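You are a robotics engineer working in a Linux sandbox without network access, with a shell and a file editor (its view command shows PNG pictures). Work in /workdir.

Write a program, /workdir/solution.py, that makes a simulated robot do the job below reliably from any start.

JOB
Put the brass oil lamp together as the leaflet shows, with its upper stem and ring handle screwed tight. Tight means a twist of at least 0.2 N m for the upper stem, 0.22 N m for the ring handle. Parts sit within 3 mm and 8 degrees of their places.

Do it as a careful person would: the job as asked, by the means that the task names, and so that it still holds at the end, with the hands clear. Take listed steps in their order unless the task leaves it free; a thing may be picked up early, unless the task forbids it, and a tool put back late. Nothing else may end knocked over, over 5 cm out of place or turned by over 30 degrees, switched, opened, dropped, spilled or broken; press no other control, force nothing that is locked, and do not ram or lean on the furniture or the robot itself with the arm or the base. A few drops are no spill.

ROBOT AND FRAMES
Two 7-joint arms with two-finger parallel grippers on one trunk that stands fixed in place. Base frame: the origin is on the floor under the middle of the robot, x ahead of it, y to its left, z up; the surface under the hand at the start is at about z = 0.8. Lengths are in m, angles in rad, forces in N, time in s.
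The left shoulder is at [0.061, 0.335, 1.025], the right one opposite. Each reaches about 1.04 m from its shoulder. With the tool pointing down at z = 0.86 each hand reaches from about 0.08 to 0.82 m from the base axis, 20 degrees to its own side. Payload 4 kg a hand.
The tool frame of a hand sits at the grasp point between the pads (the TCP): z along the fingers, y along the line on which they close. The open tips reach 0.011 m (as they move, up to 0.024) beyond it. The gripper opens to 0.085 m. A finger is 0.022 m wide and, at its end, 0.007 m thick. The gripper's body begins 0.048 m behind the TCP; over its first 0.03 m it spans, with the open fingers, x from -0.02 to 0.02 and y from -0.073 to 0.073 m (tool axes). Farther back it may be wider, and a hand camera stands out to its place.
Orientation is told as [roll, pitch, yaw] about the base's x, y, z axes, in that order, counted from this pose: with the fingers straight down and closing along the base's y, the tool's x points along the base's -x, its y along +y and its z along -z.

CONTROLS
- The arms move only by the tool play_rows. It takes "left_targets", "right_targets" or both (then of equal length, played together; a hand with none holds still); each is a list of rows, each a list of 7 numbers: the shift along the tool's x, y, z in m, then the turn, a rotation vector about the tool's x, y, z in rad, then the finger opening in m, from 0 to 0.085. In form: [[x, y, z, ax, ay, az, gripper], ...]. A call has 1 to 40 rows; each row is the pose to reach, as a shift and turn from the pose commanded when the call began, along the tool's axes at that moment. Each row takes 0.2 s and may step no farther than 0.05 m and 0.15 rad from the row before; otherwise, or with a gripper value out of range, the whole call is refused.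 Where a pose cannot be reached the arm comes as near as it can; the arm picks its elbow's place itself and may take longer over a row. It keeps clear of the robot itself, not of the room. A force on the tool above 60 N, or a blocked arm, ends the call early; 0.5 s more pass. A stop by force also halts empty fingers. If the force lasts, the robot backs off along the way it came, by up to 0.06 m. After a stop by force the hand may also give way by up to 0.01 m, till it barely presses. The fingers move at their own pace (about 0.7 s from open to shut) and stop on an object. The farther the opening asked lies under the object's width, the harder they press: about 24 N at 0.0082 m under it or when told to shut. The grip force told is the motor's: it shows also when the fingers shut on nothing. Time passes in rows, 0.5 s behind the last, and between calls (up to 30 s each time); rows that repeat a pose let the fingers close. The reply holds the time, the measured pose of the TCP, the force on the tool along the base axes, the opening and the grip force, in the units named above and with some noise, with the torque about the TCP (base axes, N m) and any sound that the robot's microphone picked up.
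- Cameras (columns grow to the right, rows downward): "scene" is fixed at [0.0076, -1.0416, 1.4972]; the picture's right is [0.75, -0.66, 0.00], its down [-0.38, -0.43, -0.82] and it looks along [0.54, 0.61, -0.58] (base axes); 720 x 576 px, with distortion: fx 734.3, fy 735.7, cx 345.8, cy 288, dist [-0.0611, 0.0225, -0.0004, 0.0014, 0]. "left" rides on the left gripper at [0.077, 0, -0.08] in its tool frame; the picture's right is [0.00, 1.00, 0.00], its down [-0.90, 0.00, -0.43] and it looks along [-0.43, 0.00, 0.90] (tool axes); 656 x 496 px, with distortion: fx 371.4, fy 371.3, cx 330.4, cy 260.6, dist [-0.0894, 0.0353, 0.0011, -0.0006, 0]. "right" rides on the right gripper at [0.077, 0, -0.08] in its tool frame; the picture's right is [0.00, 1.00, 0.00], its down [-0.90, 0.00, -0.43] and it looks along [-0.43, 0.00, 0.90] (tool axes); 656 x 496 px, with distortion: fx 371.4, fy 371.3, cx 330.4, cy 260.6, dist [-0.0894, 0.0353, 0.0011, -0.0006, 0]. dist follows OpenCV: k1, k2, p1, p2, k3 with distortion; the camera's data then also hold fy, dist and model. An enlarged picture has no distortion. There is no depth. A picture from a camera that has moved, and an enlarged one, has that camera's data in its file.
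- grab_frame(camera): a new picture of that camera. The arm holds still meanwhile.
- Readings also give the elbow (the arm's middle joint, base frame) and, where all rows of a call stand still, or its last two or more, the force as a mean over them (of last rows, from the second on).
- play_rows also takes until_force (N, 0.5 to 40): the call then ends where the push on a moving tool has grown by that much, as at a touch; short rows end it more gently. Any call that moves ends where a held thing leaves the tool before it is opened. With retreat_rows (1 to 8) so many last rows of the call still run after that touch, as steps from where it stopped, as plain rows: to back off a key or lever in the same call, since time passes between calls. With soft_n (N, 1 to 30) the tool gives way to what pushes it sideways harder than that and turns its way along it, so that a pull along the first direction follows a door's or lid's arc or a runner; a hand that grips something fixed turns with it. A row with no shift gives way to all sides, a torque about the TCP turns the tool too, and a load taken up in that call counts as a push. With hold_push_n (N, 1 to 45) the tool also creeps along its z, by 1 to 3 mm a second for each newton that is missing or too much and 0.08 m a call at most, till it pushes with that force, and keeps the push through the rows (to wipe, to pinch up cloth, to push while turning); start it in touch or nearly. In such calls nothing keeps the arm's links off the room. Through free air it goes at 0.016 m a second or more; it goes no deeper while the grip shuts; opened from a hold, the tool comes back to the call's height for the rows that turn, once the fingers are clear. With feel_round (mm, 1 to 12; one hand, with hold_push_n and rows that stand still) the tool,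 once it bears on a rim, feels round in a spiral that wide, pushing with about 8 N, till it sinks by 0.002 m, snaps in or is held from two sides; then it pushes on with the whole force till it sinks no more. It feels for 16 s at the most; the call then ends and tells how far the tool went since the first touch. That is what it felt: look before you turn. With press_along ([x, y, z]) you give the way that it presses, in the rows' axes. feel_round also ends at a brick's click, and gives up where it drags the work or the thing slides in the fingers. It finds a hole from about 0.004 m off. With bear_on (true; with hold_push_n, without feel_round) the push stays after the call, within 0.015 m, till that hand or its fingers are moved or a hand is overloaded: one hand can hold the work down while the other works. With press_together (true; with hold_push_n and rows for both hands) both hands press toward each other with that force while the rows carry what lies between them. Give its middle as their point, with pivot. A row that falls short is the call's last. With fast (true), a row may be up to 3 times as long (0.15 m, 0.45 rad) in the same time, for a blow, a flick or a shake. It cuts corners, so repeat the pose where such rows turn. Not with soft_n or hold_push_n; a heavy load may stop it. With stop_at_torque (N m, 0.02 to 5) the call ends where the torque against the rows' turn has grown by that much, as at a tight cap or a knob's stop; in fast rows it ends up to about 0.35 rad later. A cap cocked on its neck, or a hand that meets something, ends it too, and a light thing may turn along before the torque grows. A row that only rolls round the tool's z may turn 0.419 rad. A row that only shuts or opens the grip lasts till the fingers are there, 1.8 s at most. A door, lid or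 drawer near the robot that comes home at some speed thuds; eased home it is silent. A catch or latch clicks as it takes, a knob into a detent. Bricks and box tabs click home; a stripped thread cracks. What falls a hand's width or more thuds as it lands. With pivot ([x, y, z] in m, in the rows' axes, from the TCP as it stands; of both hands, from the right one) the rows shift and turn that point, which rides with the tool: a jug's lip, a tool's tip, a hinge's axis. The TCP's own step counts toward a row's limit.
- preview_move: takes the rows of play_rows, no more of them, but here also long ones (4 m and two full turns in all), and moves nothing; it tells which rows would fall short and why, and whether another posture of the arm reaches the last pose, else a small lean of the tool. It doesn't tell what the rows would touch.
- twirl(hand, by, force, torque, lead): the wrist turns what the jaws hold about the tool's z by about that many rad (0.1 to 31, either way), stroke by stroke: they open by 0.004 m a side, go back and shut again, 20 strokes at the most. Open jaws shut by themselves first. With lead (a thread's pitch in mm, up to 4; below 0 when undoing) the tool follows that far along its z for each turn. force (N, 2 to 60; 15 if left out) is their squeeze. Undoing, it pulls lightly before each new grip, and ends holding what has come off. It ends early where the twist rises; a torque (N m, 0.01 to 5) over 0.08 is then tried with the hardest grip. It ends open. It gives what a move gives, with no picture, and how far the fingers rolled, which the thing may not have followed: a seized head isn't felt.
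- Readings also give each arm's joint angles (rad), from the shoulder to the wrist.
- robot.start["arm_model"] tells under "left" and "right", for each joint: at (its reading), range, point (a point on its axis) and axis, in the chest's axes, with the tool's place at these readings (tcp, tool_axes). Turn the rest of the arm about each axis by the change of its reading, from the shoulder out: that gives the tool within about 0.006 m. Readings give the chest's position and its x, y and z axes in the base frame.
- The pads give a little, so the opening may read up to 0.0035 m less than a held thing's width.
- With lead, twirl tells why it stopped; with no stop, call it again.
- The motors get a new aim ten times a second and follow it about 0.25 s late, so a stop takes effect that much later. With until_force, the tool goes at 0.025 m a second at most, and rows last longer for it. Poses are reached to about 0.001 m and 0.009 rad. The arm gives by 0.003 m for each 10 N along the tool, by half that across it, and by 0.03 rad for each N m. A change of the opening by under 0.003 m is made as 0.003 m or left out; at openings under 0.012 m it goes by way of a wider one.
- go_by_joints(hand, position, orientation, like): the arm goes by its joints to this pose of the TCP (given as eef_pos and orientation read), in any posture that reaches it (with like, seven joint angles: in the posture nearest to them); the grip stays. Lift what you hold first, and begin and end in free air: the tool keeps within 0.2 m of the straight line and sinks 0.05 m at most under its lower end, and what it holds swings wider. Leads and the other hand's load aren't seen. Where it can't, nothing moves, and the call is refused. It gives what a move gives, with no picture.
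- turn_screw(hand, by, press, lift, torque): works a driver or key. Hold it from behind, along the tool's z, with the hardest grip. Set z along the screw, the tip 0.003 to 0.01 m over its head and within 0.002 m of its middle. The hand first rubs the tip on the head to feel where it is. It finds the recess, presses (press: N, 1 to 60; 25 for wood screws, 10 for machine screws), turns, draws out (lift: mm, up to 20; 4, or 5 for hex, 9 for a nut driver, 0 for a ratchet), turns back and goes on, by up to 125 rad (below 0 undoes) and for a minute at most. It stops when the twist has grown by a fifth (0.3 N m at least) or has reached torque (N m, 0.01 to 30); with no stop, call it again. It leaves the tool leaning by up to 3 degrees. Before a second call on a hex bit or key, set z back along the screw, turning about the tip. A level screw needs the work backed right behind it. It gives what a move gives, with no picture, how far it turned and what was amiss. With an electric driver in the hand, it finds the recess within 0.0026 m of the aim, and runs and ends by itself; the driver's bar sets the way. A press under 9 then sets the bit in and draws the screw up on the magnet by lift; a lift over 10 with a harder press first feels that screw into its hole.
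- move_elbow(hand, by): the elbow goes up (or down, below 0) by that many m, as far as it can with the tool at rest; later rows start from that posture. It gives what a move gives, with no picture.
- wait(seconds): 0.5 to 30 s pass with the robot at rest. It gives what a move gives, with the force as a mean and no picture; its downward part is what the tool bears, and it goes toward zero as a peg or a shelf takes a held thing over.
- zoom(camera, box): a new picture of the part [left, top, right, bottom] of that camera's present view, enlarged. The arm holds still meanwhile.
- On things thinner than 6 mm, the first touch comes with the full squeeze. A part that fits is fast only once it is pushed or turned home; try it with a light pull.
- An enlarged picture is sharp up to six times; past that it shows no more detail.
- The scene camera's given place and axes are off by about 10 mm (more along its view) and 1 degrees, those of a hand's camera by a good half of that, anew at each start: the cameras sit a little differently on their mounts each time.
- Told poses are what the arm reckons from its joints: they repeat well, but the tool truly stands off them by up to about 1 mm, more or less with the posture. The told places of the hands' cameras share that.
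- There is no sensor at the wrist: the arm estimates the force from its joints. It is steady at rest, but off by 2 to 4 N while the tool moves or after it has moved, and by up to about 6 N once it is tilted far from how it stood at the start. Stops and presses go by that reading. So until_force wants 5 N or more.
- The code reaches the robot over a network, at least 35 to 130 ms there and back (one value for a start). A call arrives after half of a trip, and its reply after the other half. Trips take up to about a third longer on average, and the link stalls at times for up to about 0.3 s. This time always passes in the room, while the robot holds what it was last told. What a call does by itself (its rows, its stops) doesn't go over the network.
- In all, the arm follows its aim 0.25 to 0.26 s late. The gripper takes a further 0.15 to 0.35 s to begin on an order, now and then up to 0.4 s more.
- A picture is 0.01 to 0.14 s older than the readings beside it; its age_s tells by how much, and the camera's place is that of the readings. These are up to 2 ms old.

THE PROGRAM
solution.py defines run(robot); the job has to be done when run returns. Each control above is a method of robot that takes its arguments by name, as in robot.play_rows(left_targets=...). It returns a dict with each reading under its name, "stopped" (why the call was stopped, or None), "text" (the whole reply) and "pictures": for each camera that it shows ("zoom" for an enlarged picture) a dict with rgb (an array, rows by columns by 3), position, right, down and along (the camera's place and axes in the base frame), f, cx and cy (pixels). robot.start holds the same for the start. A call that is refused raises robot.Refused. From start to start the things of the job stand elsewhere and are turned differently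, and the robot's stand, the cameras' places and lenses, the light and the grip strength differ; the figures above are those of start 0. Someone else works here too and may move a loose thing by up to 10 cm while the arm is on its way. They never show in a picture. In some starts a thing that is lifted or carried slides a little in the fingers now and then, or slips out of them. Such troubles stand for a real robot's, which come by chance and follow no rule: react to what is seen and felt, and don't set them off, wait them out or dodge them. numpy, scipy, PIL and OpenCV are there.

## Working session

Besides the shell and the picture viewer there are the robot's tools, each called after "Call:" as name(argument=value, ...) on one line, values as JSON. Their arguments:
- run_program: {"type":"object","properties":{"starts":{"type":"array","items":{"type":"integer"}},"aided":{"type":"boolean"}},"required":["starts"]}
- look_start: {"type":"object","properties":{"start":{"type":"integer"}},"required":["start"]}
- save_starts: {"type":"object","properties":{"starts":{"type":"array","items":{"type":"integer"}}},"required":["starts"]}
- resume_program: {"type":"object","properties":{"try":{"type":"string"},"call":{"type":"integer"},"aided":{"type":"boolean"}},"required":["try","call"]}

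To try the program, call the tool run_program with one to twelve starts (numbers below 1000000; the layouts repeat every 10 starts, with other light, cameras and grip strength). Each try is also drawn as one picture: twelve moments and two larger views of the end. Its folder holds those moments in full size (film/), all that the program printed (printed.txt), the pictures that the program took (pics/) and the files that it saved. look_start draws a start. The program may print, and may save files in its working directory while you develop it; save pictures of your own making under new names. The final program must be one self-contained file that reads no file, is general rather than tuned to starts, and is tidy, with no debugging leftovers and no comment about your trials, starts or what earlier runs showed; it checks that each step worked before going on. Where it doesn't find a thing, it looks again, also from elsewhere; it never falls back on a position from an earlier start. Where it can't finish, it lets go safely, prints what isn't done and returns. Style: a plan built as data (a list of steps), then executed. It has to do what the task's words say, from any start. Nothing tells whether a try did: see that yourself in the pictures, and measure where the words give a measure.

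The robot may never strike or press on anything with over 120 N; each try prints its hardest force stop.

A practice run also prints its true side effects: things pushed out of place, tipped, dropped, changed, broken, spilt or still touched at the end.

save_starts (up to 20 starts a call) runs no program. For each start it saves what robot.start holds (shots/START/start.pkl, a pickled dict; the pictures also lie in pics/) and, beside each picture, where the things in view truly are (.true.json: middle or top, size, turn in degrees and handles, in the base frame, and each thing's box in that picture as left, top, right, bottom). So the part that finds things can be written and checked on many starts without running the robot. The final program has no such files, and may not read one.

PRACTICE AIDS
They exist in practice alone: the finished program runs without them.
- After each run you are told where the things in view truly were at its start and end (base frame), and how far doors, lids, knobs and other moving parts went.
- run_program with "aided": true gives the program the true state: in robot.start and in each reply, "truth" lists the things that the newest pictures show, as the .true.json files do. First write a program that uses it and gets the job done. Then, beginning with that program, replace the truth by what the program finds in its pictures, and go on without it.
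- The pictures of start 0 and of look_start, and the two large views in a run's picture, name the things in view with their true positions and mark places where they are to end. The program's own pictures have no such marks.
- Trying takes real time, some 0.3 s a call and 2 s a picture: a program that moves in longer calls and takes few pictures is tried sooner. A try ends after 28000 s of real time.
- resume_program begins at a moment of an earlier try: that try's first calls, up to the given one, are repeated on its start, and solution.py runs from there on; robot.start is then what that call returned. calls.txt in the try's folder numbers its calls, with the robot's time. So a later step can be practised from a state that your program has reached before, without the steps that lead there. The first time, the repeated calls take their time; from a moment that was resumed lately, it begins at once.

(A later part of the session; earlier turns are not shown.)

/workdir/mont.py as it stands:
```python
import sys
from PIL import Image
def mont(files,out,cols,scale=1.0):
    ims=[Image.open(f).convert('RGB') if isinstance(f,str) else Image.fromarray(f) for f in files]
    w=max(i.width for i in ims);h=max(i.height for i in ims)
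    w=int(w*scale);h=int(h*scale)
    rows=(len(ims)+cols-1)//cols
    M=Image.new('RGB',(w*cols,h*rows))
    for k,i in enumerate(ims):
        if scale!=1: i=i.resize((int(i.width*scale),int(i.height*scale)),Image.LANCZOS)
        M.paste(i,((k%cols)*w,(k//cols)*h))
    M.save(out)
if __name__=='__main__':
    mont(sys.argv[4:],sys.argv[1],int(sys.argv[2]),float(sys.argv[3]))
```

```bash
cd /workdir && cat src/h_bench.py src/i_survey.py
```

```text
# ---------------------------------------------------------------- what stands on the table, and ways round it

MAT_THICKNESS = 14 * MM
FIELD_ORIGIN, FIELD_SIZE = np.array([0.36, -0.64]), np.array([0.70, 1.28])


class Bench:
    """The table with its mats, the lamp's parts and everything else that is in the way."""

    def __init__(self):
        self.table, self.edge = 0.8, (0.0, 0.0)
        self.mats, self.blocks, self.things = [], [], []
        self.clutter, self.spot = np.empty((0, 3)), None

    @property
    def foot(self):
        return next(thing for thing in self.things if thing.kind is FOOT)

    @property
    def missing(self):
        """The sorts of part whose place is not known, once for each piece."""
        return [kind for kind in KINDS for _ in range(kind.count - sum(thing.kind is kind for thing in self.things))]

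    def move_lamp(self, part, T):
        """Notes where a mounted part stands; the others shift with it."""
        for thing in self.things:
            if thing.mounted and thing is not part:
                thing.T = shifted(thing.T, (T - part.T)[:3, 3])
        part.T = T

    def ground(self, points, border=3 * MM):
        """The height of the table or mat under these points."""
        unseen = (np.abs(points[..., 1]) > FIELD_SIZE[1] / 2) | (points[..., 0] > FIELD_ORIGIN[0] + FIELD_SIZE[0] - 0.05)
        height = self.table + np.where(points[..., 0] > np.polyval(self.edge, points[..., 1]) - 0.02, 0.33 * unseen, -0.15)
        for shape, T in self.mats:
            over = (np.abs(apply(inv(T), points)[..., :2]) < shape.high[:2] + border).all(-1)
            height[over] = self.table + MAT_THICKNESS
        return height

    def bodies(self, without=()):
        return self.mats + self.blocks + [thing.body for thing in self.things if thing not in without]

    def cloud(self, without=(), cell=3 * MM):
        bodies = self.bodies(without)[len(self.mats):]
        y = np.arange(-0.6, 0.6, 0.01)
        edges = [np.c_[np.polyval(self.edge, y) - 0.01, y, self.table + 0 * y]]
        edges += [apply(T, shape.edge_at[shape.edge_at[:, 2] > 0.013][::2]) for shape, T in self.mats]
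        return np.concatenate([self.clutter, *edges] + [apply(T, shape.cloud(cell)) for shape, T in bodies])

    def above_ground(self, tools, points):
        """For each tool pose, how high the lowest of these points of the tool stands."""
        at = points @ np.swapaxes(tools[:, :3, :3], 1, 2) + tools[:, None, :3, 3]
        return (at[..., 2] - self.ground(at)).min(1)


class Space:
    """The free space round one arm, as the bench stands now."""
    MARGIN = 22 * MM

    def __init__(self, bench, arm):
        self.bench, self.arm = bench, arm
        self.points = np.concatenate([bench.cloud([arm.load], 6 * MM), self.of_arm(arm.other, arm.other.q)])
        self.tree = cKDTree(self.points)
        self.load = apply(arm.hold, arm.load.kind.shape.cloud(8 * MM)) if arm.load else np.empty((0, 3))
        self.gap = max(arm.gap, arm.grip)
        self.headroom = max((kind.height for kind in bench.missing), default=0.0)

    @staticmethod
    def of_arm(arm, q):
        """Points round an arm and its hand, with room to spare."""
        shell = unit([d for d in itertools.product((-1, 0, 1), repeat=3) if any(d)])
        links = arm.chain.spine(q[None])[0][:, None] + 0.08 * shell
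        hand = apply(arm.chain.forward(q[None])[0][0], hand_corners(WIDE_OPEN))[::3, None] + 0.025 * shell[::3]
        return thin_out(np.concatenate([links.reshape(-1, 3), hand.reshape(-1, 3)]), 0.015)

    def distance(self, points, most):
        return np.minimum(self.tree.query(points, distance_upper_bound=most)[0], most).min(-1, initial=most)

    def room(self, q):
        """For each posture, how far arm, hand and load stay from everything."""
        tools, spine = self.arm.chain.forward(q)[0], self.arm.chain.spine(q)
        load = self.load @ np.swapaxes(tools[:, :3, :3], 1, 2) + tools[:, None, :3, 3]
        return np.min([hand_room(tools, self.gap, self.points), self.distance(load, 0.03),
                       self.bench.above_ground(tools, np.r_[hand_corners(self.gap), self.load]) - self.headroom,
                       self.distance(spine, 0.1) - 0.06, (spine[..., 2] - self.bench.ground(spine)).min(1) - 0.06], 0)

    def raised(self, q, rises):
        """Postures with the tool lifted from where it is at q, and drawn in as far as the reach asks."""
        chain = self.arm.chain
        T = chain.forward(q[None])[0][0]
        inward = unit((apply(chain.chest, chain.shoulder) - T[:3, 3]) * (1, 1, 0))
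        for rise in rises:
            for back in (0.0, 0.04, 0.09, 0.16):
                path = chain.follow(q, between(T, shifted(T, rise * UP + back * inward), 0.06))
                if path is not None and np.isfinite(chain.strain(path[-1])):
                    yield path[-1]
                    break

    def route(self, start, goal):
        """Postures from start to goal between which the joints may go evenly, or None."""
        chain = self.arm.chain
        ends = chain.forward(np.array([start, goal]))[0][:, :3, 3]
        at_ends = np.minimum(self.room(np.array([start, goal])) - 3 * MM, self.MARGIN)

        @functools.cache
        def clear(i, j):
            q = np.linspace(nodes[i], nodes[j], 3 + int(np.abs(nodes[j] - nodes[i]) @ (30, 30, 25, 25, 14, 14, 5)))
            away = np.linalg.norm(chain.forward(q)[0][:, None, :3, 3] - ends, axis=-1)
            return (self.room(q) >= np.minimum((at_ends + 0.12 * away).min(1), self.MARGIN)).all()

        nodes = [start, goal]
        if clear(0, 1):
            return nodes
        choices = []
        for q, height in ((start, ends[0, 2]), ((start + goal) / 2, None), (goal, ends[1, 2])):
            height = chain.forward(q[None])[0][0, 2, 3] if height is None else height
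            rises = [z - height for z in self.bench.table + np.array([0.12, 0.2, 0.3, 0.4]) if z > height + 0.02]
            found = list(self.raised(q, rises))
            choices.append([None, *range(len(nodes), len(nodes) + len(found))])
            nodes += found
        routes = [[0, *(k for k in via if k), 1] for via in itertools.product(*choices)]
        routes.sort(key=lambda route: sum(effort(nodes[i], nodes[j]) + 0.3 for i, j in zip(route, route[1:])))
        for route in routes:
            if all(clear(i, j) for i, j in zip(route, route[1:])):
                return [nodes[k] for k in route]
        return None


def effort(a, b):
    """A measure of the way between postures."""
    return np.linalg.norm((b - a) * (1, 1, 1, 1, 0.7, 0.7, 0.5), axis=-1)


def go_evenly(arm, goal):
    """Takes the arm to a posture with all joints moving evenly: by rows if it is near, else by the joints."""
    start = arm.q
    pieces = int(np.ceil(np.abs(goal - start) @ (1, 1, 1, 1, 0.6, 0.6, 0.2) / 2.5))
    for q in np.linspace(start, goal, pieces + 1)[1:]:
        tools = arm.chain.forward(np.linspace(arm.q, q, 3 + int(10 * np.abs(q - arm.q).sum())))[0]
        tools = shifted(tools, arm.T[:3, 3] - tools[0, :3, 3])
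        by_rows = arm.chain.follow(arm.q, tools[1::3]) if np.abs(q - arm.q).max() < 0.9 else None
        if by_rows is None or np.abs(by_rows[-1] - q).max() > 0.2:
            try:
                if not arm.swing_to(q):
                    continue
                raise Trouble("the arm was stopped on its way")
            except Trouble:
                if arm.readings["stopped"]:
                    raise
        if arm.rows(spaced(tools)):
            raise Trouble("the arm was stopped on its way")


def spaced(tools, step=0.03, turn=0.11):
    """Poses along a path, as far apart as a row may go."""
    D = inv(tools[:-1]) @ tools[1:]
    length = np.maximum(np.linalg.norm(D[:, :3, 3], axis=1) / step, np.linalg.norm(rotvec(D[:, :3, :3]), axis=1) / turn)
    total = np.r_[0, np.cumsum(length + 1e-6)]
    at = np.linspace(0, total[-1], int(total[-1]) + 2)[1:]
    return pose(Slerp(total, Rotation.from_matrix(tools[:, :3, :3]))(at).as_matrix(),
                np.stack([np.interp(at, total, tools[:, k, 3]) for k in range(3)], 1))


# ---------------------------------------------------------------- what the first pictures tell of cameras and table

CLOTH = np.array([184.0, 177.0, 152.0])


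def field_points(cell):
    """The middles of the cells of a level grid over the table; rows run along x."""
    return FIELD_ORIGIN + cell * np.moveaxis(np.indices((FIELD_SIZE / cell).round().astype(int)), 0, -1)


def onto_field(view, image, height, cell):
    return view.onto_plane(image, (*FIELD_ORIGIN, height), cell, tuple((FIELD_SIZE / cell).round().astype(int)))


def silhouette(view, shape, T, mask=None, shrink=1):
    """Paints what a shape covers in a view."""
    mask = np.zeros(view.size[::-1] // shrink, np.uint8) if mask is None else mask
    front = (shape.normals * (apply(inv(T), view.eye) - shape.faces[:, 0])).sum(1) > 0
    uv, depth = view.project(apply(T, shape.faces[front]))
    for quad in (uv[depth.min(1) > 0.01] * 8 / shrink).round().astype(np.int32):
        cv2.fillConvexPoly(mask, quad, 1, shift=3)
    return mask


def unhidden(view):
    """Marks the pixels that show the scene, not the hand or the picture's rim."""
    mask = silhouette(view, *fingers_in(view)[0])
    mask[:3] = mask[-3:] = mask[:, :3] = mask[:, -3:] = 1
    return 1 - cv2.dilate(mask, np.ones((13, 13), np.uint8))


def peak(scores):
    """Where a match is best, from the middle of the search and to a fraction of a cell; None if it is poor."""
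    at = np.array(np.unravel_index(scores.argmax(), scores.shape))
    if scores.max() < 0.85 or at.min() == 0 or at.max() == len(scores) - 1:
        return None
    S = scores[at[0] - 1:at[0] + 2, at[1] - 1:at[1] + 2]
    mixed = (S[0, 0] + S[2, 2] - S[0, 2] - S[2, 0]) / 4
    curve = np.array([[S[0, 1] + S[2, 1] - 2 * S[1, 1], mixed], [mixed, S[1, 0] + S[1, 2] - 2 * S[1, 1]]])
    if np.linalg.eigvalsh(curve)[1] > -0.004:
        return None
    return at - len(scores) // 2 - np.linalg.solve(curve, [S[2, 1] - S[0, 1], S[1, 2] - S[1, 0]]) / 2


def match_marks(views, table, reach, half=14):
    """Finds marks on the table in several views: rows of the mark's number, the view's number and its ray."""
    plans = [onto_field(view, view.rgb[..., 1] // 2 + view.rgb[..., 2] // 2, table, MM) for view in views]
    valid = [np.packbits(cv2.erode(onto_field(view, unhidden(view), table, MM), np.ones((33, 33))), 1) for view in views]
    free = np.pad(np.ones(np.array(plans[0].shape) - 80, np.uint8), 40)
    rows = []
    for plan, shown in zip(plans, valid):
        corners = cv2.goodFeaturesToTrack(cv2.GaussianBlur(plan, (0, 0), 1.5), 150, 0.002, 28,
                                          mask=np.unpackbits(shown, 1) & free, blockSize=15)
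        for c, r in [] if corners is None else corners.reshape(-1, 2).astype(int).tolist():
            def patch(image, size):
                return np.log(image[r - size:r + size + 1, c - size:c + size + 1] + np.float32(10))
            mark, seen = patch(plan, half), []
            for k, view in enumerate(views):
                if mark.std() < 0.35 and valid[k][r, c // 8] & 128 >> c % 8:
                    at = peak(cv2.matchTemplate(patch(plans[k], half + reach), mark, cv2.TM_CCOEFF_NORMED))
                    if at is not None:
                        spot = np.r_[FIELD_ORIGIN + (at + (r, c)) * MM, table]
                        seen.append((len(rows), k, *view.rays(view.project(spot)[0])))
            if len(seen) >= 3:
                rows += seen
                cv2.circle(free, (c, r), 20, 0, -1)
    return np.array(rows).reshape(-1, 5)


def calibrate(arms, views, table):
    """Finds how each hand's camera sits from marks on the table seen from many sides; gives the table's height."""
    for arm in arms.values():
        arm.camera_offset = np.mean([(view.told_tool @ CAMERA - view.told)[:3, 3] for view in views if view.hand == arm.hand], 0)
    spread = np.array([*([0.012] * 3 + [8 * MM] * 3 + [0.5 * MM] * 3) * 2, 0.5 * MM])
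    x = np.zeros(len(spread))

    def cameras(x):
        for arm, own in zip(arms.values(), x[:18].reshape(2, 9)):
            arm.mount, arm.offset = pose(rot(own[:3]), own[3:6]), own[6:]
        return np.array([arms[view.hand].correct(view).T for view in views])

    for reach, scale in ((18, 2 * MM), (5, 0.5 * MM), (4, 0.3 * MM)):
        cameras(x)
        rows = match_marks(views, table + x[18], reach)
        if len(rows) < 100:
            raise Trouble("the table shows too few marks to set the cameras by")
        mark, seen_by = np.unique(rows[:, 0], return_inverse=True)[1], rows[:, 1].astype(int)
        weight = np.ones(len(rows))

        def mean(values):
            return (np.bincount(mark, weight * values) / np.bincount(mark, weight))[mark]

        def misses(x):
            T = cameras(x)[seen_by]
            ray = (T[:, :3, :3] @ rows[:, 2:, None])[..., 0]
            at = T[:, :2, 3] + ray[:, :2] * ((table + x[18] - T[:, 2, 3]) / ray[:, 2])[:, None]
            return (at - np.stack([mean(at[:, 0]), mean(at[:, 1])], 1)) / scale

        for slack in np.maximum(3 - 0.5 * np.arange(10), 1):
            square = (misses(x) ** 2).sum(1)
            weight = 1 / (1 + (square + mean(square)) / slack ** 2 / 2) ** 2
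            miss, w = misses(x).ravel(), np.repeat(weight, 2) * 0.1
            J = np.stack([(misses(x + step).ravel() - miss) / 1e-5 for step in 1e-5 * np.eye(len(x))], 1)
            x = x - np.linalg.solve(J.T @ (J * w[:, None]) + np.diag(spread ** -2), J.T @ (w * miss) + x / spread ** 2)
    cameras(x)
    return table + x[18]


def balance(arm, views, table, cell=4 * MM):
    """Evens out a camera's brightness and colour cast by the pale ground of the tablecloth."""
    own = [view for view in views if view.hand == arm.hand]
    middle = np.abs(field_points(cell)[..., 0] - 0.71) < 0.19
    colours = np.concatenate([onto_field(view, view.rgb, table, cell)[middle & (onto_field(view, unhidden(view), table, cell) > 0)]
                              for view in own]) + np.float32(1)
    pale = colours[colours[:, 1] > np.percentile(colours[:, 1], 60)]
    arm.gain = np.float32(CLOTH / np.median(pale / pale[:, 1:2], 0) / np.median(pale[:, 1]))
    for view in own:
        arm.correct(view)


def find_mats(views, table, cell=2 * MM):
    """The blue mats as (shape, pose)."""
    blue = shown = 0
    for view in views:
        r, g, b = np.moveaxis(np.log(cv2.blur(view.rgb, (3, 3)) * view.gain + 12), 2, 0)
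        free = unhidden(view)
        blue = blue + onto_field(view, ramp(b - r, 0.12, 0.28).astype(np.float32) * free, table + MAT_THICKNESS, cell)
        shown = shown + onto_field(view, free.astype(np.float32), table + MAT_THICKNESS, cell)
    mask = cv2.morphologyEx((blue > 0.65 * shown + 0.5).astype(np.uint8), cv2.MORPH_OPEN, np.ones((3, 3)))
    labels = ndimage.label(cv2.dilate(mask, np.ones((13, 13))))[0] * mask
    mats = []
    for k in np.nonzero(np.bincount(labels.ravel())[1:] * cell ** 2 > 0.01)[0] + 1:
        middle, size, angle = cv2.minAreaRect((field_points(cell)[labels == k] / MM).astype(np.float32))
        shape = Shape(prism(oblong(size[0] / 2 - 0.5, size[1] / 2 - 0.5), 0, MAT_THICKNESS / MM))
        mats.append((shape, shifted(spin(angle * DEG), (middle[0] * MM, middle[1] * MM, table))))
    return mats


def stereo_points(a, b):
    """The points of the room that two views, side by side, both show."""
    if (inv(a.T) @ b.T)[0, 3] < 0:
        a, b = b, a
    x = unit(b.eye - a.eye)
    y = unit(np.cross(a.T[:3, 2], x))
    R = np.stack([x, y, np.cross(x, y)], 1)

    def level(view, image):
        return cv2.warpPerspective(image, a.K @ R.T @ view.T[:3, :3] @ np.linalg.inv(view.K), tuple(view.size))

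    def detail(view):
        grey = np.log(cv2.GaussianBlur(view.rgb.sum(2, dtype=np.float32), (0, 0), 0.8) + 30)
        return level(view, np.clip(128 + 250 * (grey - cv2.GaussianBlur(grey, (0, 0), 6)), 0, 255).astype(np.uint8))

    matcher = cv2.StereoSGBM_create(4, 112, 7, 400, 3000, 1, 31, 12, 150, 1)
    left, right = (np.pad(detail(view), ((0, 0), (116, 0)), constant_values=128) for view in (a, b))
    shift = matcher.compute(left, right)[:, 116:].astype(np.float32) / 16
    grid = np.moveaxis(np.indices(shift.shape, np.float32)[::-1], 0, -1)
    textured = cv2.blur(np.abs(cv2.Sobel(left[:, 116:], cv2.CV_32F, 1, 0)), (9, 9)) > 22
    in_both = level(a, unhidden(a)) & cv2.remap(level(b, unhidden(b)), grid[..., 0] - shift, grid[..., 1], cv2.INTER_NEAREST)
    known = (shift > 4) & textured & (in_both > 0) & (grid % 2 == 0).all(-1)
    depth = a.K[0, 0] * np.linalg.norm(b.eye - a.eye) / shift[known]
    return (a.eye + (a.rays(grid[known]) * depth[:, None]) @ R.T).astype(np.float32)


def find_edge(clouds, table):
    """The table's front edge, as the slope and offset of x over y."""
    points = np.concatenate([cloud[np.abs(cloud[:, 2] - table) < 5 * MM] for cloud in clouds])
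    bands = np.arange(-0.3, 0.31, 0.1)
    fronts = [np.percentile(np.r_[points[np.abs(points[:, 1] - y) < 0.05, 0], 0.6], 2) for y in bands]
    return tuple(stats.theilslopes(fronts, bands)[:2])


def find_relief(views, clouds, table, cell=0.01):
    """The height of whatever stands on the table, over a grid."""
    shape = (*(FIELD_SIZE / cell).round().astype(int), 40)
    corner = np.r_[FIELD_ORIGIN, table]
    hits, passed = np.zeros((2, *shape), np.int8)
    for points in clouds:
        hits += np.histogramdd(points, shape, np.c_[corner, corner + cell * np.array(shape)])[0] >= 5
    hits = np.where(hits > 0, ndimage.maximum_filter(hits, 3), 0)
    voxels = corner + cell * (np.argwhere(hits) + 0.5)
    for view, points in zip(views, clouds):
        uv, depth = view.project(points)
        nearest = np.full(view.size // 4 + 1, np.inf)
        np.minimum.at(nearest, tuple((uv[view.inside(uv)] // 4).astype(int).T), depth[view.inside(uv)])
        uv, depth = view.project(voxels)
        behind = ndimage.minimum_filter(nearest, 4)[tuple(np.clip(uv // 4, 0, view.size // 4).astype(int).T)]
        passed[hits > 0] += view.inside(uv) & np.isfinite(behind) & (behind > depth + 0.025)
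    solid = hits > 2 * passed
    labels = ndimage.label(ndimage.binary_dilation(solid, np.ones((3, 3, 3))))[0]
    solid &= (np.bincount(labels[solid], minlength=labels.max() + 1) >= 12)[labels]
    return ndimage.grey_closing(np.where(solid.any(2), (39.5 - solid[..., ::-1].argmax(2)) * cell, 0), 3)


def clutter_points(bench, relief, cell=0.01):
    """Points over the things in the relief that are neither mats nor parts of the lamp."""
    at = np.dstack([field_points(cell) + cell / 2, bench.table + relief])
    tall = at[..., 2] > bench.ground(at, 0.015) + 0.018
    parts = cKDTree(np.concatenate([np.empty((0, 3))] + [apply(thing.T, thing.kind.shape.cloud(6 * MM)) for thing in bench.things]))
    tall &= parts.query(at, distance_upper_bound=0.03)[0] > 0.022
    labels = ndimage.label(tall, np.ones((3, 3)))[0]
    tall &= np.bincount(labels.ravel())[labels] >= 5
    height = np.where(tall, relief + cell / 2, 0)
    low = np.maximum(ndimage.minimum_filter(height, 3), cell / 2)
    columns = [np.c_[np.tile(spot[:2], (len(z), 1)), bench.table + z]
               for spot, a, b in zip(at[tall], low[tall], height[tall]) for z in [np.arange(b, a - cell / 2, -cell)]]
    return np.concatenate([np.empty((0, 3)), *columns])
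```

```bash
cd /workdir && cat src/j_find.py src/m_look.py dev.py tmp/t13.py src/x_dev.py
```

```text
# ---------------------------------------------------------------- where wide pictures show brass

PLAN_CELL = 2.5 * MM
LARGE = (FOOT, FONT, PAN, BAR)


@dataclass(eq=False)
class Site:
    """A place that deserves a close look, with the sorts of part that may lie there."""
    centre: np.ndarray
    radius: float
    kinds: list
    views: list = field(default_factory=list)


def brass_plan(bench, views):
    """For each cell of the table's plan, how well the views agree that brass stands over it, and at what height."""
    heights = bench.table + np.arange(6, 50, 2.5) * MM
    total = np.zeros((len(heights), *field_points(PLAN_CELL).shape), np.uint16)
    for view in views:
        covered = np.zeros(view.size[::-1], np.uint8)
        for thing in bench.things:
            silhouette(view, *thing.body, covered)
        for layer, z in zip(total, heights):
            layer += onto_field(view, view.brass * (1 - covered[..., None]), z, PLAN_CELL)
    brass = total[..., 0] / np.maximum(total[..., 1], np.float32(640))
    brass *= heights[:, None, None] > bench.ground(np.dstack([field_points(PLAN_CELL), brass[0]])) + 4 * MM
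    return brass.max(0), np.tensordot(heights, brass ** 6, 1) / (brass ** 6 + 1e-9).sum(0)


def footprint(points, shape):
    """Marks the cells of a plan under points that are given from its corner."""
    mask = np.zeros(shape, np.uint8)
    mask[tuple(np.clip((points[:, :2] / PLAN_CELL).round().astype(int), 0, np.array(shape) - 1).T)] = 1
    return cv2.morphologyEx(mask, cv2.MORPH_CLOSE, np.ones((3, 3)))


def find_sites(bench, views, wanted):
    """Places where the wanted sorts of part may lie, the likeliest first."""
    plan, height = brass_plan(bench, views)
    spots, sites = np.dstack([field_points(PLAN_CELL), height]), []

    def claim(points):
        plan[cv2.dilate(footprint(points - (*FIELD_ORIGIN, 0), plan.shape), np.ones((5, 5))) > 0] = 0.3

    for thing in bench.things:
        claim(apply(thing.T, thing.kind.shape.cloud(2 * MM)))
    for kind in (kind for kind in LARGE if kind in wanted):
        matches = []
        for turn in spin(np.arange(0, 2 * np.pi / kind.turns, 4 * DEG) if kind.turns else np.zeros(1)):
            inside = footprint(apply(turn, kind.shape.cloud(2 * MM)) + 32 * PLAN_CELL, (65, 65))
            beside = cv2.dilate(inside, np.ones((7, 7))) - cv2.dilate(inside, np.ones((3, 3)))
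            score = cv2.filter2D(plan, -1, inside / inside.sum() - beside / beside.sum())
            matches.append((score.max(), spots[np.unravel_index(score.argmax(), plan.shape)], turn))
        score, centre, turn = max(matches, key=lambda match: match[0])
        note("large", kind.name, score, centre)
        if score > 0.15:
            claim(apply(turn, kind.shape.cloud(2 * MM)) + centre)
            sites.append(Site(np.r_[centre[:2], bench.ground(centre[None])[0] + kind.height / 2], kind.shape.radius + 0.012, [kind]))
    small, peaks = list(dict.fromkeys(kind for kind in wanted if kind not in LARGE)), []
    smooth = cv2.GaussianBlur(plan, (0, 0), 0.8) * (np.abs(bench.ground(spots) - bench.table) < 0.05)
    while small and smooth.max() > 0.55:
        top = np.unravel_index(smooth.argmax(), plan.shape)
        labels = ndimage.label(smooth > smooth[top] - 0.15)[0]
        blob = (labels == labels[top]) & (np.linalg.norm((spots - spots[top])[..., :2], axis=2) < 0.075)
        if ndimage.distance_transform_edt(blob).max() * PLAN_CELL < 0.033:
            centre = spots[blob].mean(0)
            near_mat = np.mean([bench.ground(centre[None], border)[0] > bench.table for border in (0.03, 0.06, 0.1, 0.15)])
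            peaks.append((smooth[top] + 0.3 * near_mat, Site(centre, 0.05, small)))
        labels = ndimage.label(smooth > 0.5)[0]
        smooth[cv2.dilate(blob.astype(np.uint8), np.ones((5, 5))) > 0] = 0
        smooth[(labels == labels[top]) & (cv2.dilate(blob.astype(np.uint8), np.ones((13, 13))) > 0)] = 0
    note([round(p[0], 2) for p in sorted(peaks, key=lambda peak: -peak[0])])
    return sites + [site for _, site in sorted(peaks, key=lambda peak: -peak[0])]


@functools.cache
def resting(kind):
    """The rotations in which a sort of part stays put on a level top, the upright one first."""
    centre = kind.shape.cloud(2.5 * MM).mean(0)
    planes = ConvexHull(kind.shape.vertices - centre).equations
    under = -planes[:, :3] * planes[:, 3:]
    steady = planes[(under @ planes[:, :3].T + planes[:, 3]).max(1) < 0.05 * MM]
    downs = [-UP]
    for down in steady[np.argsort(-steady[:, 3]), :3]:
        alike = spin(np.arange(0, 1, 1 / (kind.turns or 72)) * 2 * np.pi)[:, :3, :3] @ down
        alike = np.r_[alike, alike * (1, 1, -1)] if kind.flips else alike
        if kind is not FOOT and angle_between(alike[:, None], downs).min() > 20 * DEG:
            downs.append(down)
    return [swing(down, -UP) for down in downs]


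# ---------------------------------------------------------------- telling which part lies at a site, and how

LOOSE = (4 * MM,) * 3 + (0.2,) * 3


class Outlines:
    """The brass in a site's pictures on a coarse grid, for trying silhouettes against."""
    HALF, SHIFT = 80, 40

    def __init__(self, bench, site):
        self.site, self.cell = site, site.radius / 50
        self.steps = np.mgrid[-24:25:1.5, -24:25:1.5, -18:25:1.5].reshape(3, -1).T * self.cell
        self.maps, size = [], 2 * self.HALF
        known = [apply(T, shape.cloud(1.5 * MM)) for shape, T in bench.bodies()[len(bench.mats):]
                 if np.linalg.norm(apply(T, shape.middle) - site.centre) < shape.radius + 3 * site.radius]
        for view in site.views:
            uv, depth = view.project(site.centre)
            scale = depth / view.K[0, 0] / self.cell
            crop = cv2.warpAffine(cv2.blur(view.brass, (max(1, round(1 / scale)),) * 2),
                                  np.c_[np.eye(2) * scale, self.HALF - uv * scale], (size, size)) / np.float32(255)

            def cells(points, view=view, uv=uv, scale=scale):
                return ((view.project(points)[0] - uv) * scale).round().astype(int)

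            evidence = 2 * crop[..., 0] - crop[..., 1]
            for points in known:
                evidence *= 1 - self.splat(cells(points) + self.HALF, (size, size))
            moved = np.clip(cells(site.centre + self.steps) + self.SHIFT, 0, 2 * self.SHIFT)
            self.maps.append((cells, np.pad(evidence, size), moved @ (1, 2 * self.SHIFT + 1)))

    @staticmethod
    def splat(cells, size):
        mask = np.zeros((size[1] + 4, size[0] + 4), np.float32)
        mask[tuple((cells[((cells >= 0) & (cells < size)).all(1)] + 2).T[::-1])] = 1
        return cv2.morphologyEx(mask, cv2.MORPH_CLOSE, np.ones((3, 3)))[2:-2, 2:-2]

    def match(self, kind, R, middle):
        """Where a part so turned covers most brass and least else: that area, its share of the silhouette and the pose."""
        cloud = kind.shape.cloud(1.5 * MM if kind not in LARGE else 2 * MM)
        points = (cloud[(cloud[:, 2] >= kind.brass[0] * MM) & (cloud[:, 2] <= kind.brass[1] * MM)] - kind.shape.middle) @ R.T + middle
        total, area = 0, 0
        for cells, evidence, moved in self.maps:
            at = cells(points) - cells(middle)
            low, size = at.min(0), np.ptp(at, axis=0) + 1
            mask, (x, y) = self.splat(at - low, size), low + 3 * self.HALF - self.SHIFT
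            window = evidence[y:y + size[1] + 2 * self.SHIFT, x:x + size[0] + 2 * self.SHIFT]
            total, area = total + cv2.matchTemplate(window, mask, cv2.TM_CCORR).ravel()[moved], area + mask.sum()
        best = total.argmax()
        return Match(kind, total[best], total[best] / area, R, self.site.centre + self.steps[best])

    def climb(self, match):
        """Turns a match while that makes it better."""
        axes = np.eye(3)[:3 if match.kind.turns else 2]
        for angle in np.array([20, 20, 10, 10, 5]) * DEG * min(1, 0.04 / match.kind.shape.radius):
            tried = [self.match(match.kind, match.R @ turn, match.middle) for turn in rot(np.r_[axes, -axes] * angle)]
            match = max([match, *tried], key=lambda match: match.area)
        return match


@dataclass
class Match:
    kind: Kind
    area: float
    share: float
    R: np.ndarray
    middle: np.ndarray


def attitudes(kind, R):
    """Rotations that stand for all the ways in which a part may rest so."""
    on_end = abs(R[2, 2]) > 0.999
    period = 2 * np.pi / kind.turns if on_end and kind.turns else 2 * np.pi
    count = 1 if on_end and not kind.turns else int(np.ceil(period / np.clip(8 * MM / kind.shape.radius, 6 * DEG, 30 * DEG)))
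    return spin(np.arange(count) * period / count)[:, :3, :3] @ R


def settle(bench, thing, views, reaches=(3, 2, 1.2, 0.7, 0.5)):
    """Fits a thing's pose to its close pictures; tells how well they bear it out."""
    guess = Guess(*thing.body, LOOSE)
    fit([guess], views, bench.bodies([thing]), np.multiply(reaches, 2 if thing.kind in LARGE else 1), 0.7 * MM)
    thing.T = guess.T
    return guess.support


def recognise(bench, site):
    """The parts that may lie at a site, each with a rating of how well it explains the pictures."""
    kinds = [kind for kind in site.kinds if kind in bench.missing]
    if len(site.views) < 2 or not kinds:
        return []
    outlines, matches = Outlines(bench, site), []
    for kind in kinds:
        for R in resting(kind):
            tried = sorted((outlines.match(kind, R, site.centre) for R in attitudes(kind, R)), key=lambda match: -match.area)
            other_way = [match for match in tried if angle_between(match.R[:, 2], tried[0].R[:, 2]) > 120 * DEG]
            matches += tried[:1] + other_way[:1]
    most = max(match.area for match in matches)
    matches = [outlines.climb(match) for match in matches if match.area > max(0.55 * most, 100)]
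    matches.sort(key=lambda match: -match.area)
    rated = []
    for match in matches:
        twin = any(thing.kind is match.kind and angle_between(thing.T[:3, 2], match.R[:, 2]) < 12 * DEG for _, thing in rated)
        if match.area > 0.75 * matches[0].area and len(rated) < 10 and not twin:
            thing = Thing(match.kind, pose(match.R, match.middle - match.R @ match.kind.shape.middle), views=site.views)
            support = settle(bench, thing, site.views)
            final = outlines.match(thing.kind, thing.T[:3, :3], thing.middle)
            thing.info = (support, final.area / matches[0].area, final.share)
            rated.append((support + 0.5 * final.area / matches[0].area, thing))
    for view in site.views:
        view.forget()
    return rated


# ---------------------------------------------------------------- the survey, and close looks at single parts

SURVEY = ((0.52, 0.42, 0, 35), (0.69, 0.40, -25, 30), (0.70, 0.22, 0, 30), (0.61, 0.03, -25, 27),
          (0.50, 0.02, 45, 35), (0.55, 0.20, 80, 15), (0.45, 0.20, 0, 55), (0.56, 0.30, -70, 20))
SURVEY_HEIGHT, PARKED = 0.33, (0.40, 0.45, 0.36)


def survey_poses(bench, arm):
    side = SIDE[arm.hand]
    return [tool_pose((x, y * side, bench.table + SURVEY_HEIGHT), yaw * side * DEG, tilt * DEG) for x, y, yaw, tilt in SURVEY]


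def survey(bench, arms):
    """Pictures the table in pairs from many sides, sets the cameras by that and maps what stands there."""
    for arm in arms.values():
        parked = tool_pose(np.multiply(PARKED, (1, SIDE[arm.hand], 1)) + bench.table * UP, 0, 25 * DEG)
        arm.line(shifted(arm.T, (parked - arm.T)[:3, 3] * (0, 0, 1)), 0.04)
        arm.rest = posture_for(arm, parked)
    firsts, seconds = [], []
    for arm in arms.values():
        make_way(bench, arm.other)
        for tool in survey_poses(bench, arm):
            q = posture_for(arm, tool)
            if q is not None:
                go_evenly(arm, q)
                firsts.append(keep(arm.frame(), "survey"))
                arm.line(arm.T @ pose(p=0.04 * SIDE[arm.hand] * EY), 0.04)
                seconds.append(keep(arm.frame(), "survey"))
    bench.table = calibrate(arms, firsts, bench.table)
    for arm in arms.values():
        balance(arm, firsts, bench.table)
    clouds = [stereo_points(a, arms[b.hand].correct(b)) for a, b in zip(firsts, seconds)]
    bench.mats, bench.edge = find_mats(firsts, bench.table), find_edge(clouds, bench.table)
    relief = find_relief(firsts, clouds, bench.table)
    bench.clutter = clutter_points(bench, relief)
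    sites = find_sites(bench, firsts, bench.missing)[:len(bench.missing) + 2]
    examine(bench, arms, sites)
    bench.relief, bench.sites = relief, sites


def shows(arm, point, radius):
    """Whether a hand's camera has the ball about a point in its picture, clear of the fingers."""
    x = apply(inv(arm.T @ CAMERA), point)
    fingers = apply(inv(CAMERA), finger_shape(round(arm.gap / MM)).cloud(4 * MM))
    return (np.abs(x[:2]) + radius < x[2] * np.array([0.85, 0.62])).all() and angle_between(fingers, x).min() * x[2] > radius


def examine(bench, arms, sites, count=3):
    """Takes close pictures of each site from different sides."""
    def novelty(site, towards):
        return np.min([angle_between(towards, view.eye - site.centre) for view in site.views] + [towards[..., 0] + 9], 0)

    middle = np.mean([T[1, 3] for _, T in bench.mats] or [0.0])
    for arm in sorted(arms.values(), key=lambda arm: -effort(arm.q, arm.rest)):
        own = [site for site in sites if (site.centre[1] > middle) == (arm.hand == "left")]
        while own := [site for site in own if len(site.views) < count]:
            seed = min(own, key=lambda site: (len(site.views), np.linalg.norm(site.centre - np.mean([s.centre for s in own], 0))))
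            had = len(seed.views)
            make_way(bench, arm.other)
            arm.fingers(WIDE_OPEN)
            look_from(bench, arm, vantages(
                bench, arm, seed.centre, 0.04, (0.33, 0.38, 0.28) if len(sites) > 1 else (0.26, 0.32, 0.38),
                lambda towards: 2 * np.abs(towards[:, 2] - 0.72) + 4 * ramp(novelty(seed, towards), 65 * DEG, 15 * DEG)))
            for site in own:
                if shows(arm, site.centre, 0.5 * site.radius) and novelty(site, unit((arm.T @ CAMERA)[:3, 3] - site.centre)) > 22 * DEG:
                    site.views.append(arm.zoom(site.centre, site.radius))
            own = [site for site in own if site is not seed or len(site.views) > had]


def close_up(arm, thing):
    return keep(arm.zoom(thing.middle, 1.1 * thing.kind.shape.radius + 8 * MM), "close", kind=thing.kind.name, T=thing.T)


def inspect(bench, arm, thing, count=2):
    """Takes close pictures of a thing from different sides."""
    views = []

    def worth(towards):
        cost = 2 * np.abs(towards[:, 2] - 0.72)
        for view in views:
            cost += 3 * ramp(angle_between(towards, view.eye - thing.middle), 65 * DEG, 15 * DEG)
        return cost

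    make_way(bench, arm.other)
    for _ in range(count):
        look_from(bench, arm, vantages(bench, arm, thing.middle, thing.kind.shape.radius, (0.22, 0.28, 0.34), worth, [thing]))
        views.append(close_up(arm, thing))
    return views


def grounded(bench, kind, R, middle):
    """The pose in which a part so turned rests on the table or mat with its middle over a point."""
    T = pose(R, middle - R @ kind.shape.middle)
    low = apply(T, kind.shape.vertices)
    return shifted(T, UP * (bench.ground(low, 0.0) - low[:, 2]).max())


def identify(bench, thing, views):
    """Sets a loose thing's pose by close pictures; tells how well they bear it out."""
    kind, others = thing.kind, bench.bodies([thing])
    turned = thing.T @ upside_down(kind)
    starts = [(thing.T, LOOSE), (turned, LOOSE)]
    starts += [(grounded(bench, kind, swing(T[:3, 2], way) @ T[:3, :3], thing.middle), LEVEL)
               for T, way in ((thing.T, UP), (turned, -UP)) if not kind.turns or way[2] * T[2, 2] > 0.8]
    rated = []
    for T, slack in starts:
        guess = Guess(kind.shape, T, slack)
        fit([guess], views, others, (4, 2.5, 1.5, 0.8, 0.6), 0.7 * MM)
        rated.append((guess.support + 0.04 * (slack is LEVEL), guess))
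    note("identify", kind.name, [(round(s, 2), round(np.degrees(np.arccos(g.T[2, 2])))) for s, g in rated])
    score, guess = max(rated, key=lambda pair: pair[0])
    thing.T = guess.T
    return score
"""dev helpers: loads src modules into one namespace"""
import glob,os,sys,pickle,time,json
sys.path.insert(0,'/workdir')
for _f in sorted(glob.glob('/workdir/src/[a-x]_*.py')):
    exec(compile(open(_f).read(),_f,'exec'),globals())
def keep(v,*a,**k): return v
VERBOSE=True
def note(*w):
    if VERBOSE: print(*map(_fmt,w))
from mont import mont
from lg import load
def overlay(v,bodies,others=(),crop=None,up=1,gamma=0.75,flip=False,col=None):
    im=(255*(v.rgb/255.)**gamma).astype(np.uint8)
    if up!=1: im=cv2.resize(im,None,fx=up,fy=up,interpolation=cv2.INTER_CUBIC)
    allp=[]
    for i,(s,T) in enumerate(bodies):
        at,n,l,o=visible_edges(v,s,T,[*others,*[b for j,b in enumerate(bodies) if j!=i],*fingers_in(v)],most=3000)
        uv=(v.project(at)[0]+.5)*up-.5; allp.append(uv)
        for p,k,nn in zip(uv,o,n):
            t=np.array([nn[1],-nn[0]])*1.5
            cv2.line(im,tuple(((p-t)*16).astype(int).tolist()),tuple(((p+t)*16).astype(int).tolist()),col or ((255,0,255) if k else (0,255,255)),1,cv2.LINE_AA,4)
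    if crop is not None and len(np.concatenate(allp)):
        P=np.concatenate(allp);a=np.maximum(P.min(0)-crop,0).astype(int);b=(P.max(0)+crop).astype(int);im=im[a[1]:b[1],a[0]:b[0]]
    return np.ascontiguousarray(im[::-1,::-1] if flip else im)
def views(run,name='views.pkl'):
    out=[];f=open(f'/workdir/runs/{run}/{name}','rb')
    while True:
        try: tag,d,more=pickle.load(f)
        except EOFError: return out
        v=View.__new__(View);v.__dict__.update(d);v.rgb=cv2.imdecode(d['rgb'],1);v._layers=None;v.tag=tag;v.more=more;out.append(v)
KIND={k.name:k for k in KINDS}
def truth(start):
    d={}
    for c in ('scene','left','right'):
        for t in json.load(open(f'/workdir/shots/{start%10}/pics/000_{c}.true.json'))['things']: d[(t['name'],tuple(t['centre']))]=t
    return [t for t in d.values() if t['name'] in KIND]
def truth_thing(t):
    k=KIND[t['name']];R=rot(UP*t['yaw']*DEG)
    return Thing(k,pose(R,np.array(t['centre'])-R@k.shape.middle))
def state(run,name):
    f=sorted(glob.glob(f'/workdir/runs/{run}/state_*_{name}.pkl'))[0]
    return restore(f,None)
def survey_views(run):
    b,arms=state(run,'survey')[:2]
    for a in arms.values(): a.gain=np.ones(3,np.float32)
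    V=[arms[v.hand].correct(v) for v in views(run) if v.tag=='survey']
    for a in arms.values(): balance(a,V[::2],b.table)
    return b,arms,[arms[v.hand].correct(v) for v in V]
SURVEYS=['011_start10','011_start11','011_start12','011_start13','010_start4','010_start5','011_start16','011_start17','012_start18','012_start19']
def start_of(run): return int(run.split('start')[1])
CLOSE=['013_start2%d'%i for i in range(5)]+['014_start2%d'%i for i in range(5,10)]
from dev import *
import multiprocessing as mp,io,contextlib,dev
def judge(th,tr):
    c=[t for t in tr if t['name']==th.kind.name];t=min(c,key=lambda t:np.linalg.norm(th.middle-t['centre']))
    tilt=np.degrees(np.arccos(th.T[2,2]))
    if th.kind in (BEAD,BAR): tilt=min(tilt,180-tilt);t=dict(t,tilt=min(t['tilt'],180-t['tilt']))
    return np.linalg.norm(th.middle-t['centre'])<.004 and abs(tilt-t['tilt'])<7
def one(run):
  f=io.StringIO()
  with contextlib.redirect_stdout(f):
    b,arms=state(run,'survey');tr=truth(start_of(run));t0=time.time();good=[]
    for n,site in enumerate(b.sites):
        R=sorted(recognise(b,site),key=lambda p:-p[0])
        near=[t['name'].split()[-1]+'/%d'%t['tilt'] for t in tr if np.linalg.norm(t['centre']-site.centre)<.03]
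        wrong=[r for r,th in R if not judge(th,tr)]
        if R and judge(R[0][1],tr) and R[0][0]>1.05 and R[0][0]>max(wrong,default=0)+.08: good.append('%s%.0f-%.0f'%(R[0][1].kind.name.split()[-1][:3],R[0][0]*100,max(wrong,default=0)*100));continue
        print(' ',n,near,*['%s%s/%.0f %.2f(%.2f %.2f %.2f)'%('*'*int(judge(th,tr)),th.kind.name.split()[-1],np.degrees(np.arccos(th.T[2,2])),r,*th.info) for r,th in R[:3]])
    print(run,round(time.time()-t0),*good)
  return f.getvalue()
if __name__=='__main__':
  for o in mp.Pool(2).imap(one,[r for r in CLOSE if not sys.argv[1:] or r[-1] in sys.argv[1:]]): print(o,end='')


# ================================================================ development only
import pickle, time, os, sys, glob
np.set_printoptions(precision=2, suppress=True, linewidth=200)
def keep(view, tag, **more):
    d = {k: v for k, v in view.__dict__.items() if k not in ("layers", "brass")}
    d["rgb"] = cv2.imencode(".png", view.rgb)[1]
    with open("views.pkl", "ab") as f:
        pickle.dump((tag, d, dict(more, call=Recorder.count)), f)
    return view
def _fmt(w):
    if isinstance(w, (float, np.floating)): return "%.2f" % w
    if isinstance(w, (list, tuple)): return "(" + " ".join(map(_fmt, w)) + ")"
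    return str(w)
def note(*words):
    with open("log.txt", "a") as f:
        print("#", Recorder.count, "cpu%.0f" % time.process_time(), *map(_fmt, words), file=f)
class Recorder:
    count = 0
    def __init__(self, robot):
        self.robot, self.Refused, self.start = robot, robot.Refused, robot.start
    def __getattr__(self, control):
        def call(**a):
            hand = a.get("hand") or a.get("camera") or ("left" if "left_targets" in a else "right")
            rows = a.get(hand + "_targets")
            opts = {k: (np.round(v, 3).tolist() if not isinstance(v, str) else v) for k, v in a.items() if "targets" not in k and k not in ("hand", "camera", "like", "orientation")}
            what = f"{control} {hand[0]} " + (f"n{len(rows)} {np.array(rows[-1]) * (1000, 1000, 1000, 57.3, 57.3, 57.3, 1000)} " if rows else "") + str(opts or "")
            try:
                r = getattr(self.robot, control)(**a)
            except self.robot.Refused as e:
                print("R", what, "REFUSED", e, file=open("log.txt", "a")); raise
            Recorder.count += 1
            with open("log.txt", "a") as f:
                if hand + "_eef_pos" in r:
                    g = lambda n: np.array(r[f"{hand}_{n}"])
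                    print(Recorder.count, "t%.0f" % r["time"], what, "->", g("eef_pos") * 1000, "F", g("force").round(1), "M", g("moment"), "gap %.1f/%.0f" % (g("finger_gap") * 1000, g("finger_force")), (r["stopped"] or "").replace("the force on the tool changed by as much as was asked", "TOUCH").replace("; the commanded pose now lies on the row's line, as far along as the tool got", ""), file=f)
                    known = ("time:", "left_", "right_", "chest", "truth", "left joints allow", "right joints allow", "stopped in row")
                    rest = [l for l in r["text"].split("\n") if l.strip() and not l.startswith(known)]
                    if rest: print("    TEXT", " | ".join(rest)[:600], file=f)
                else:
                    print(Recorder.count, what, file=f)
            return r
        return call
class _P(pickle.Pickler):
    def persistent_id(self, o):
        if isinstance(o, Kind): return ("kind", o.name)
        if isinstance(o, Recorder): return ("robot",)
        if isinstance(o, type) and o.__module__ == Kind.__module__: return ("class", o.__name__)
    def reducer_override(self, o):
        if type(o).__module__ == Kind.__module__ and not isinstance(o, type) and not callable(o):
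            return (object.__new__, (type(o),), {k: v for k, v in o.__dict__.items() if k not in ("layers", "brass", "pictures")})
        return NotImplemented
def checkpoint(name, state):
    note("CHECKPOINT", name)
    with open(f"state_{Recorder.count:04d}_{name}.pkl", "wb") as f:
        _P(f).dump(state)
def restore(path, robot):
    class U(pickle.Unpickler):
        def persistent_load(self, p):
            return robot if p[0] == "robot" else globals()[p[1]] if p[0] == "class" else next(k for k in KINDS if k.name == p[1])
    Recorder.count = int(os.path.basename(path).split("_")[1])
    return U(open(path, "rb")).load()
```

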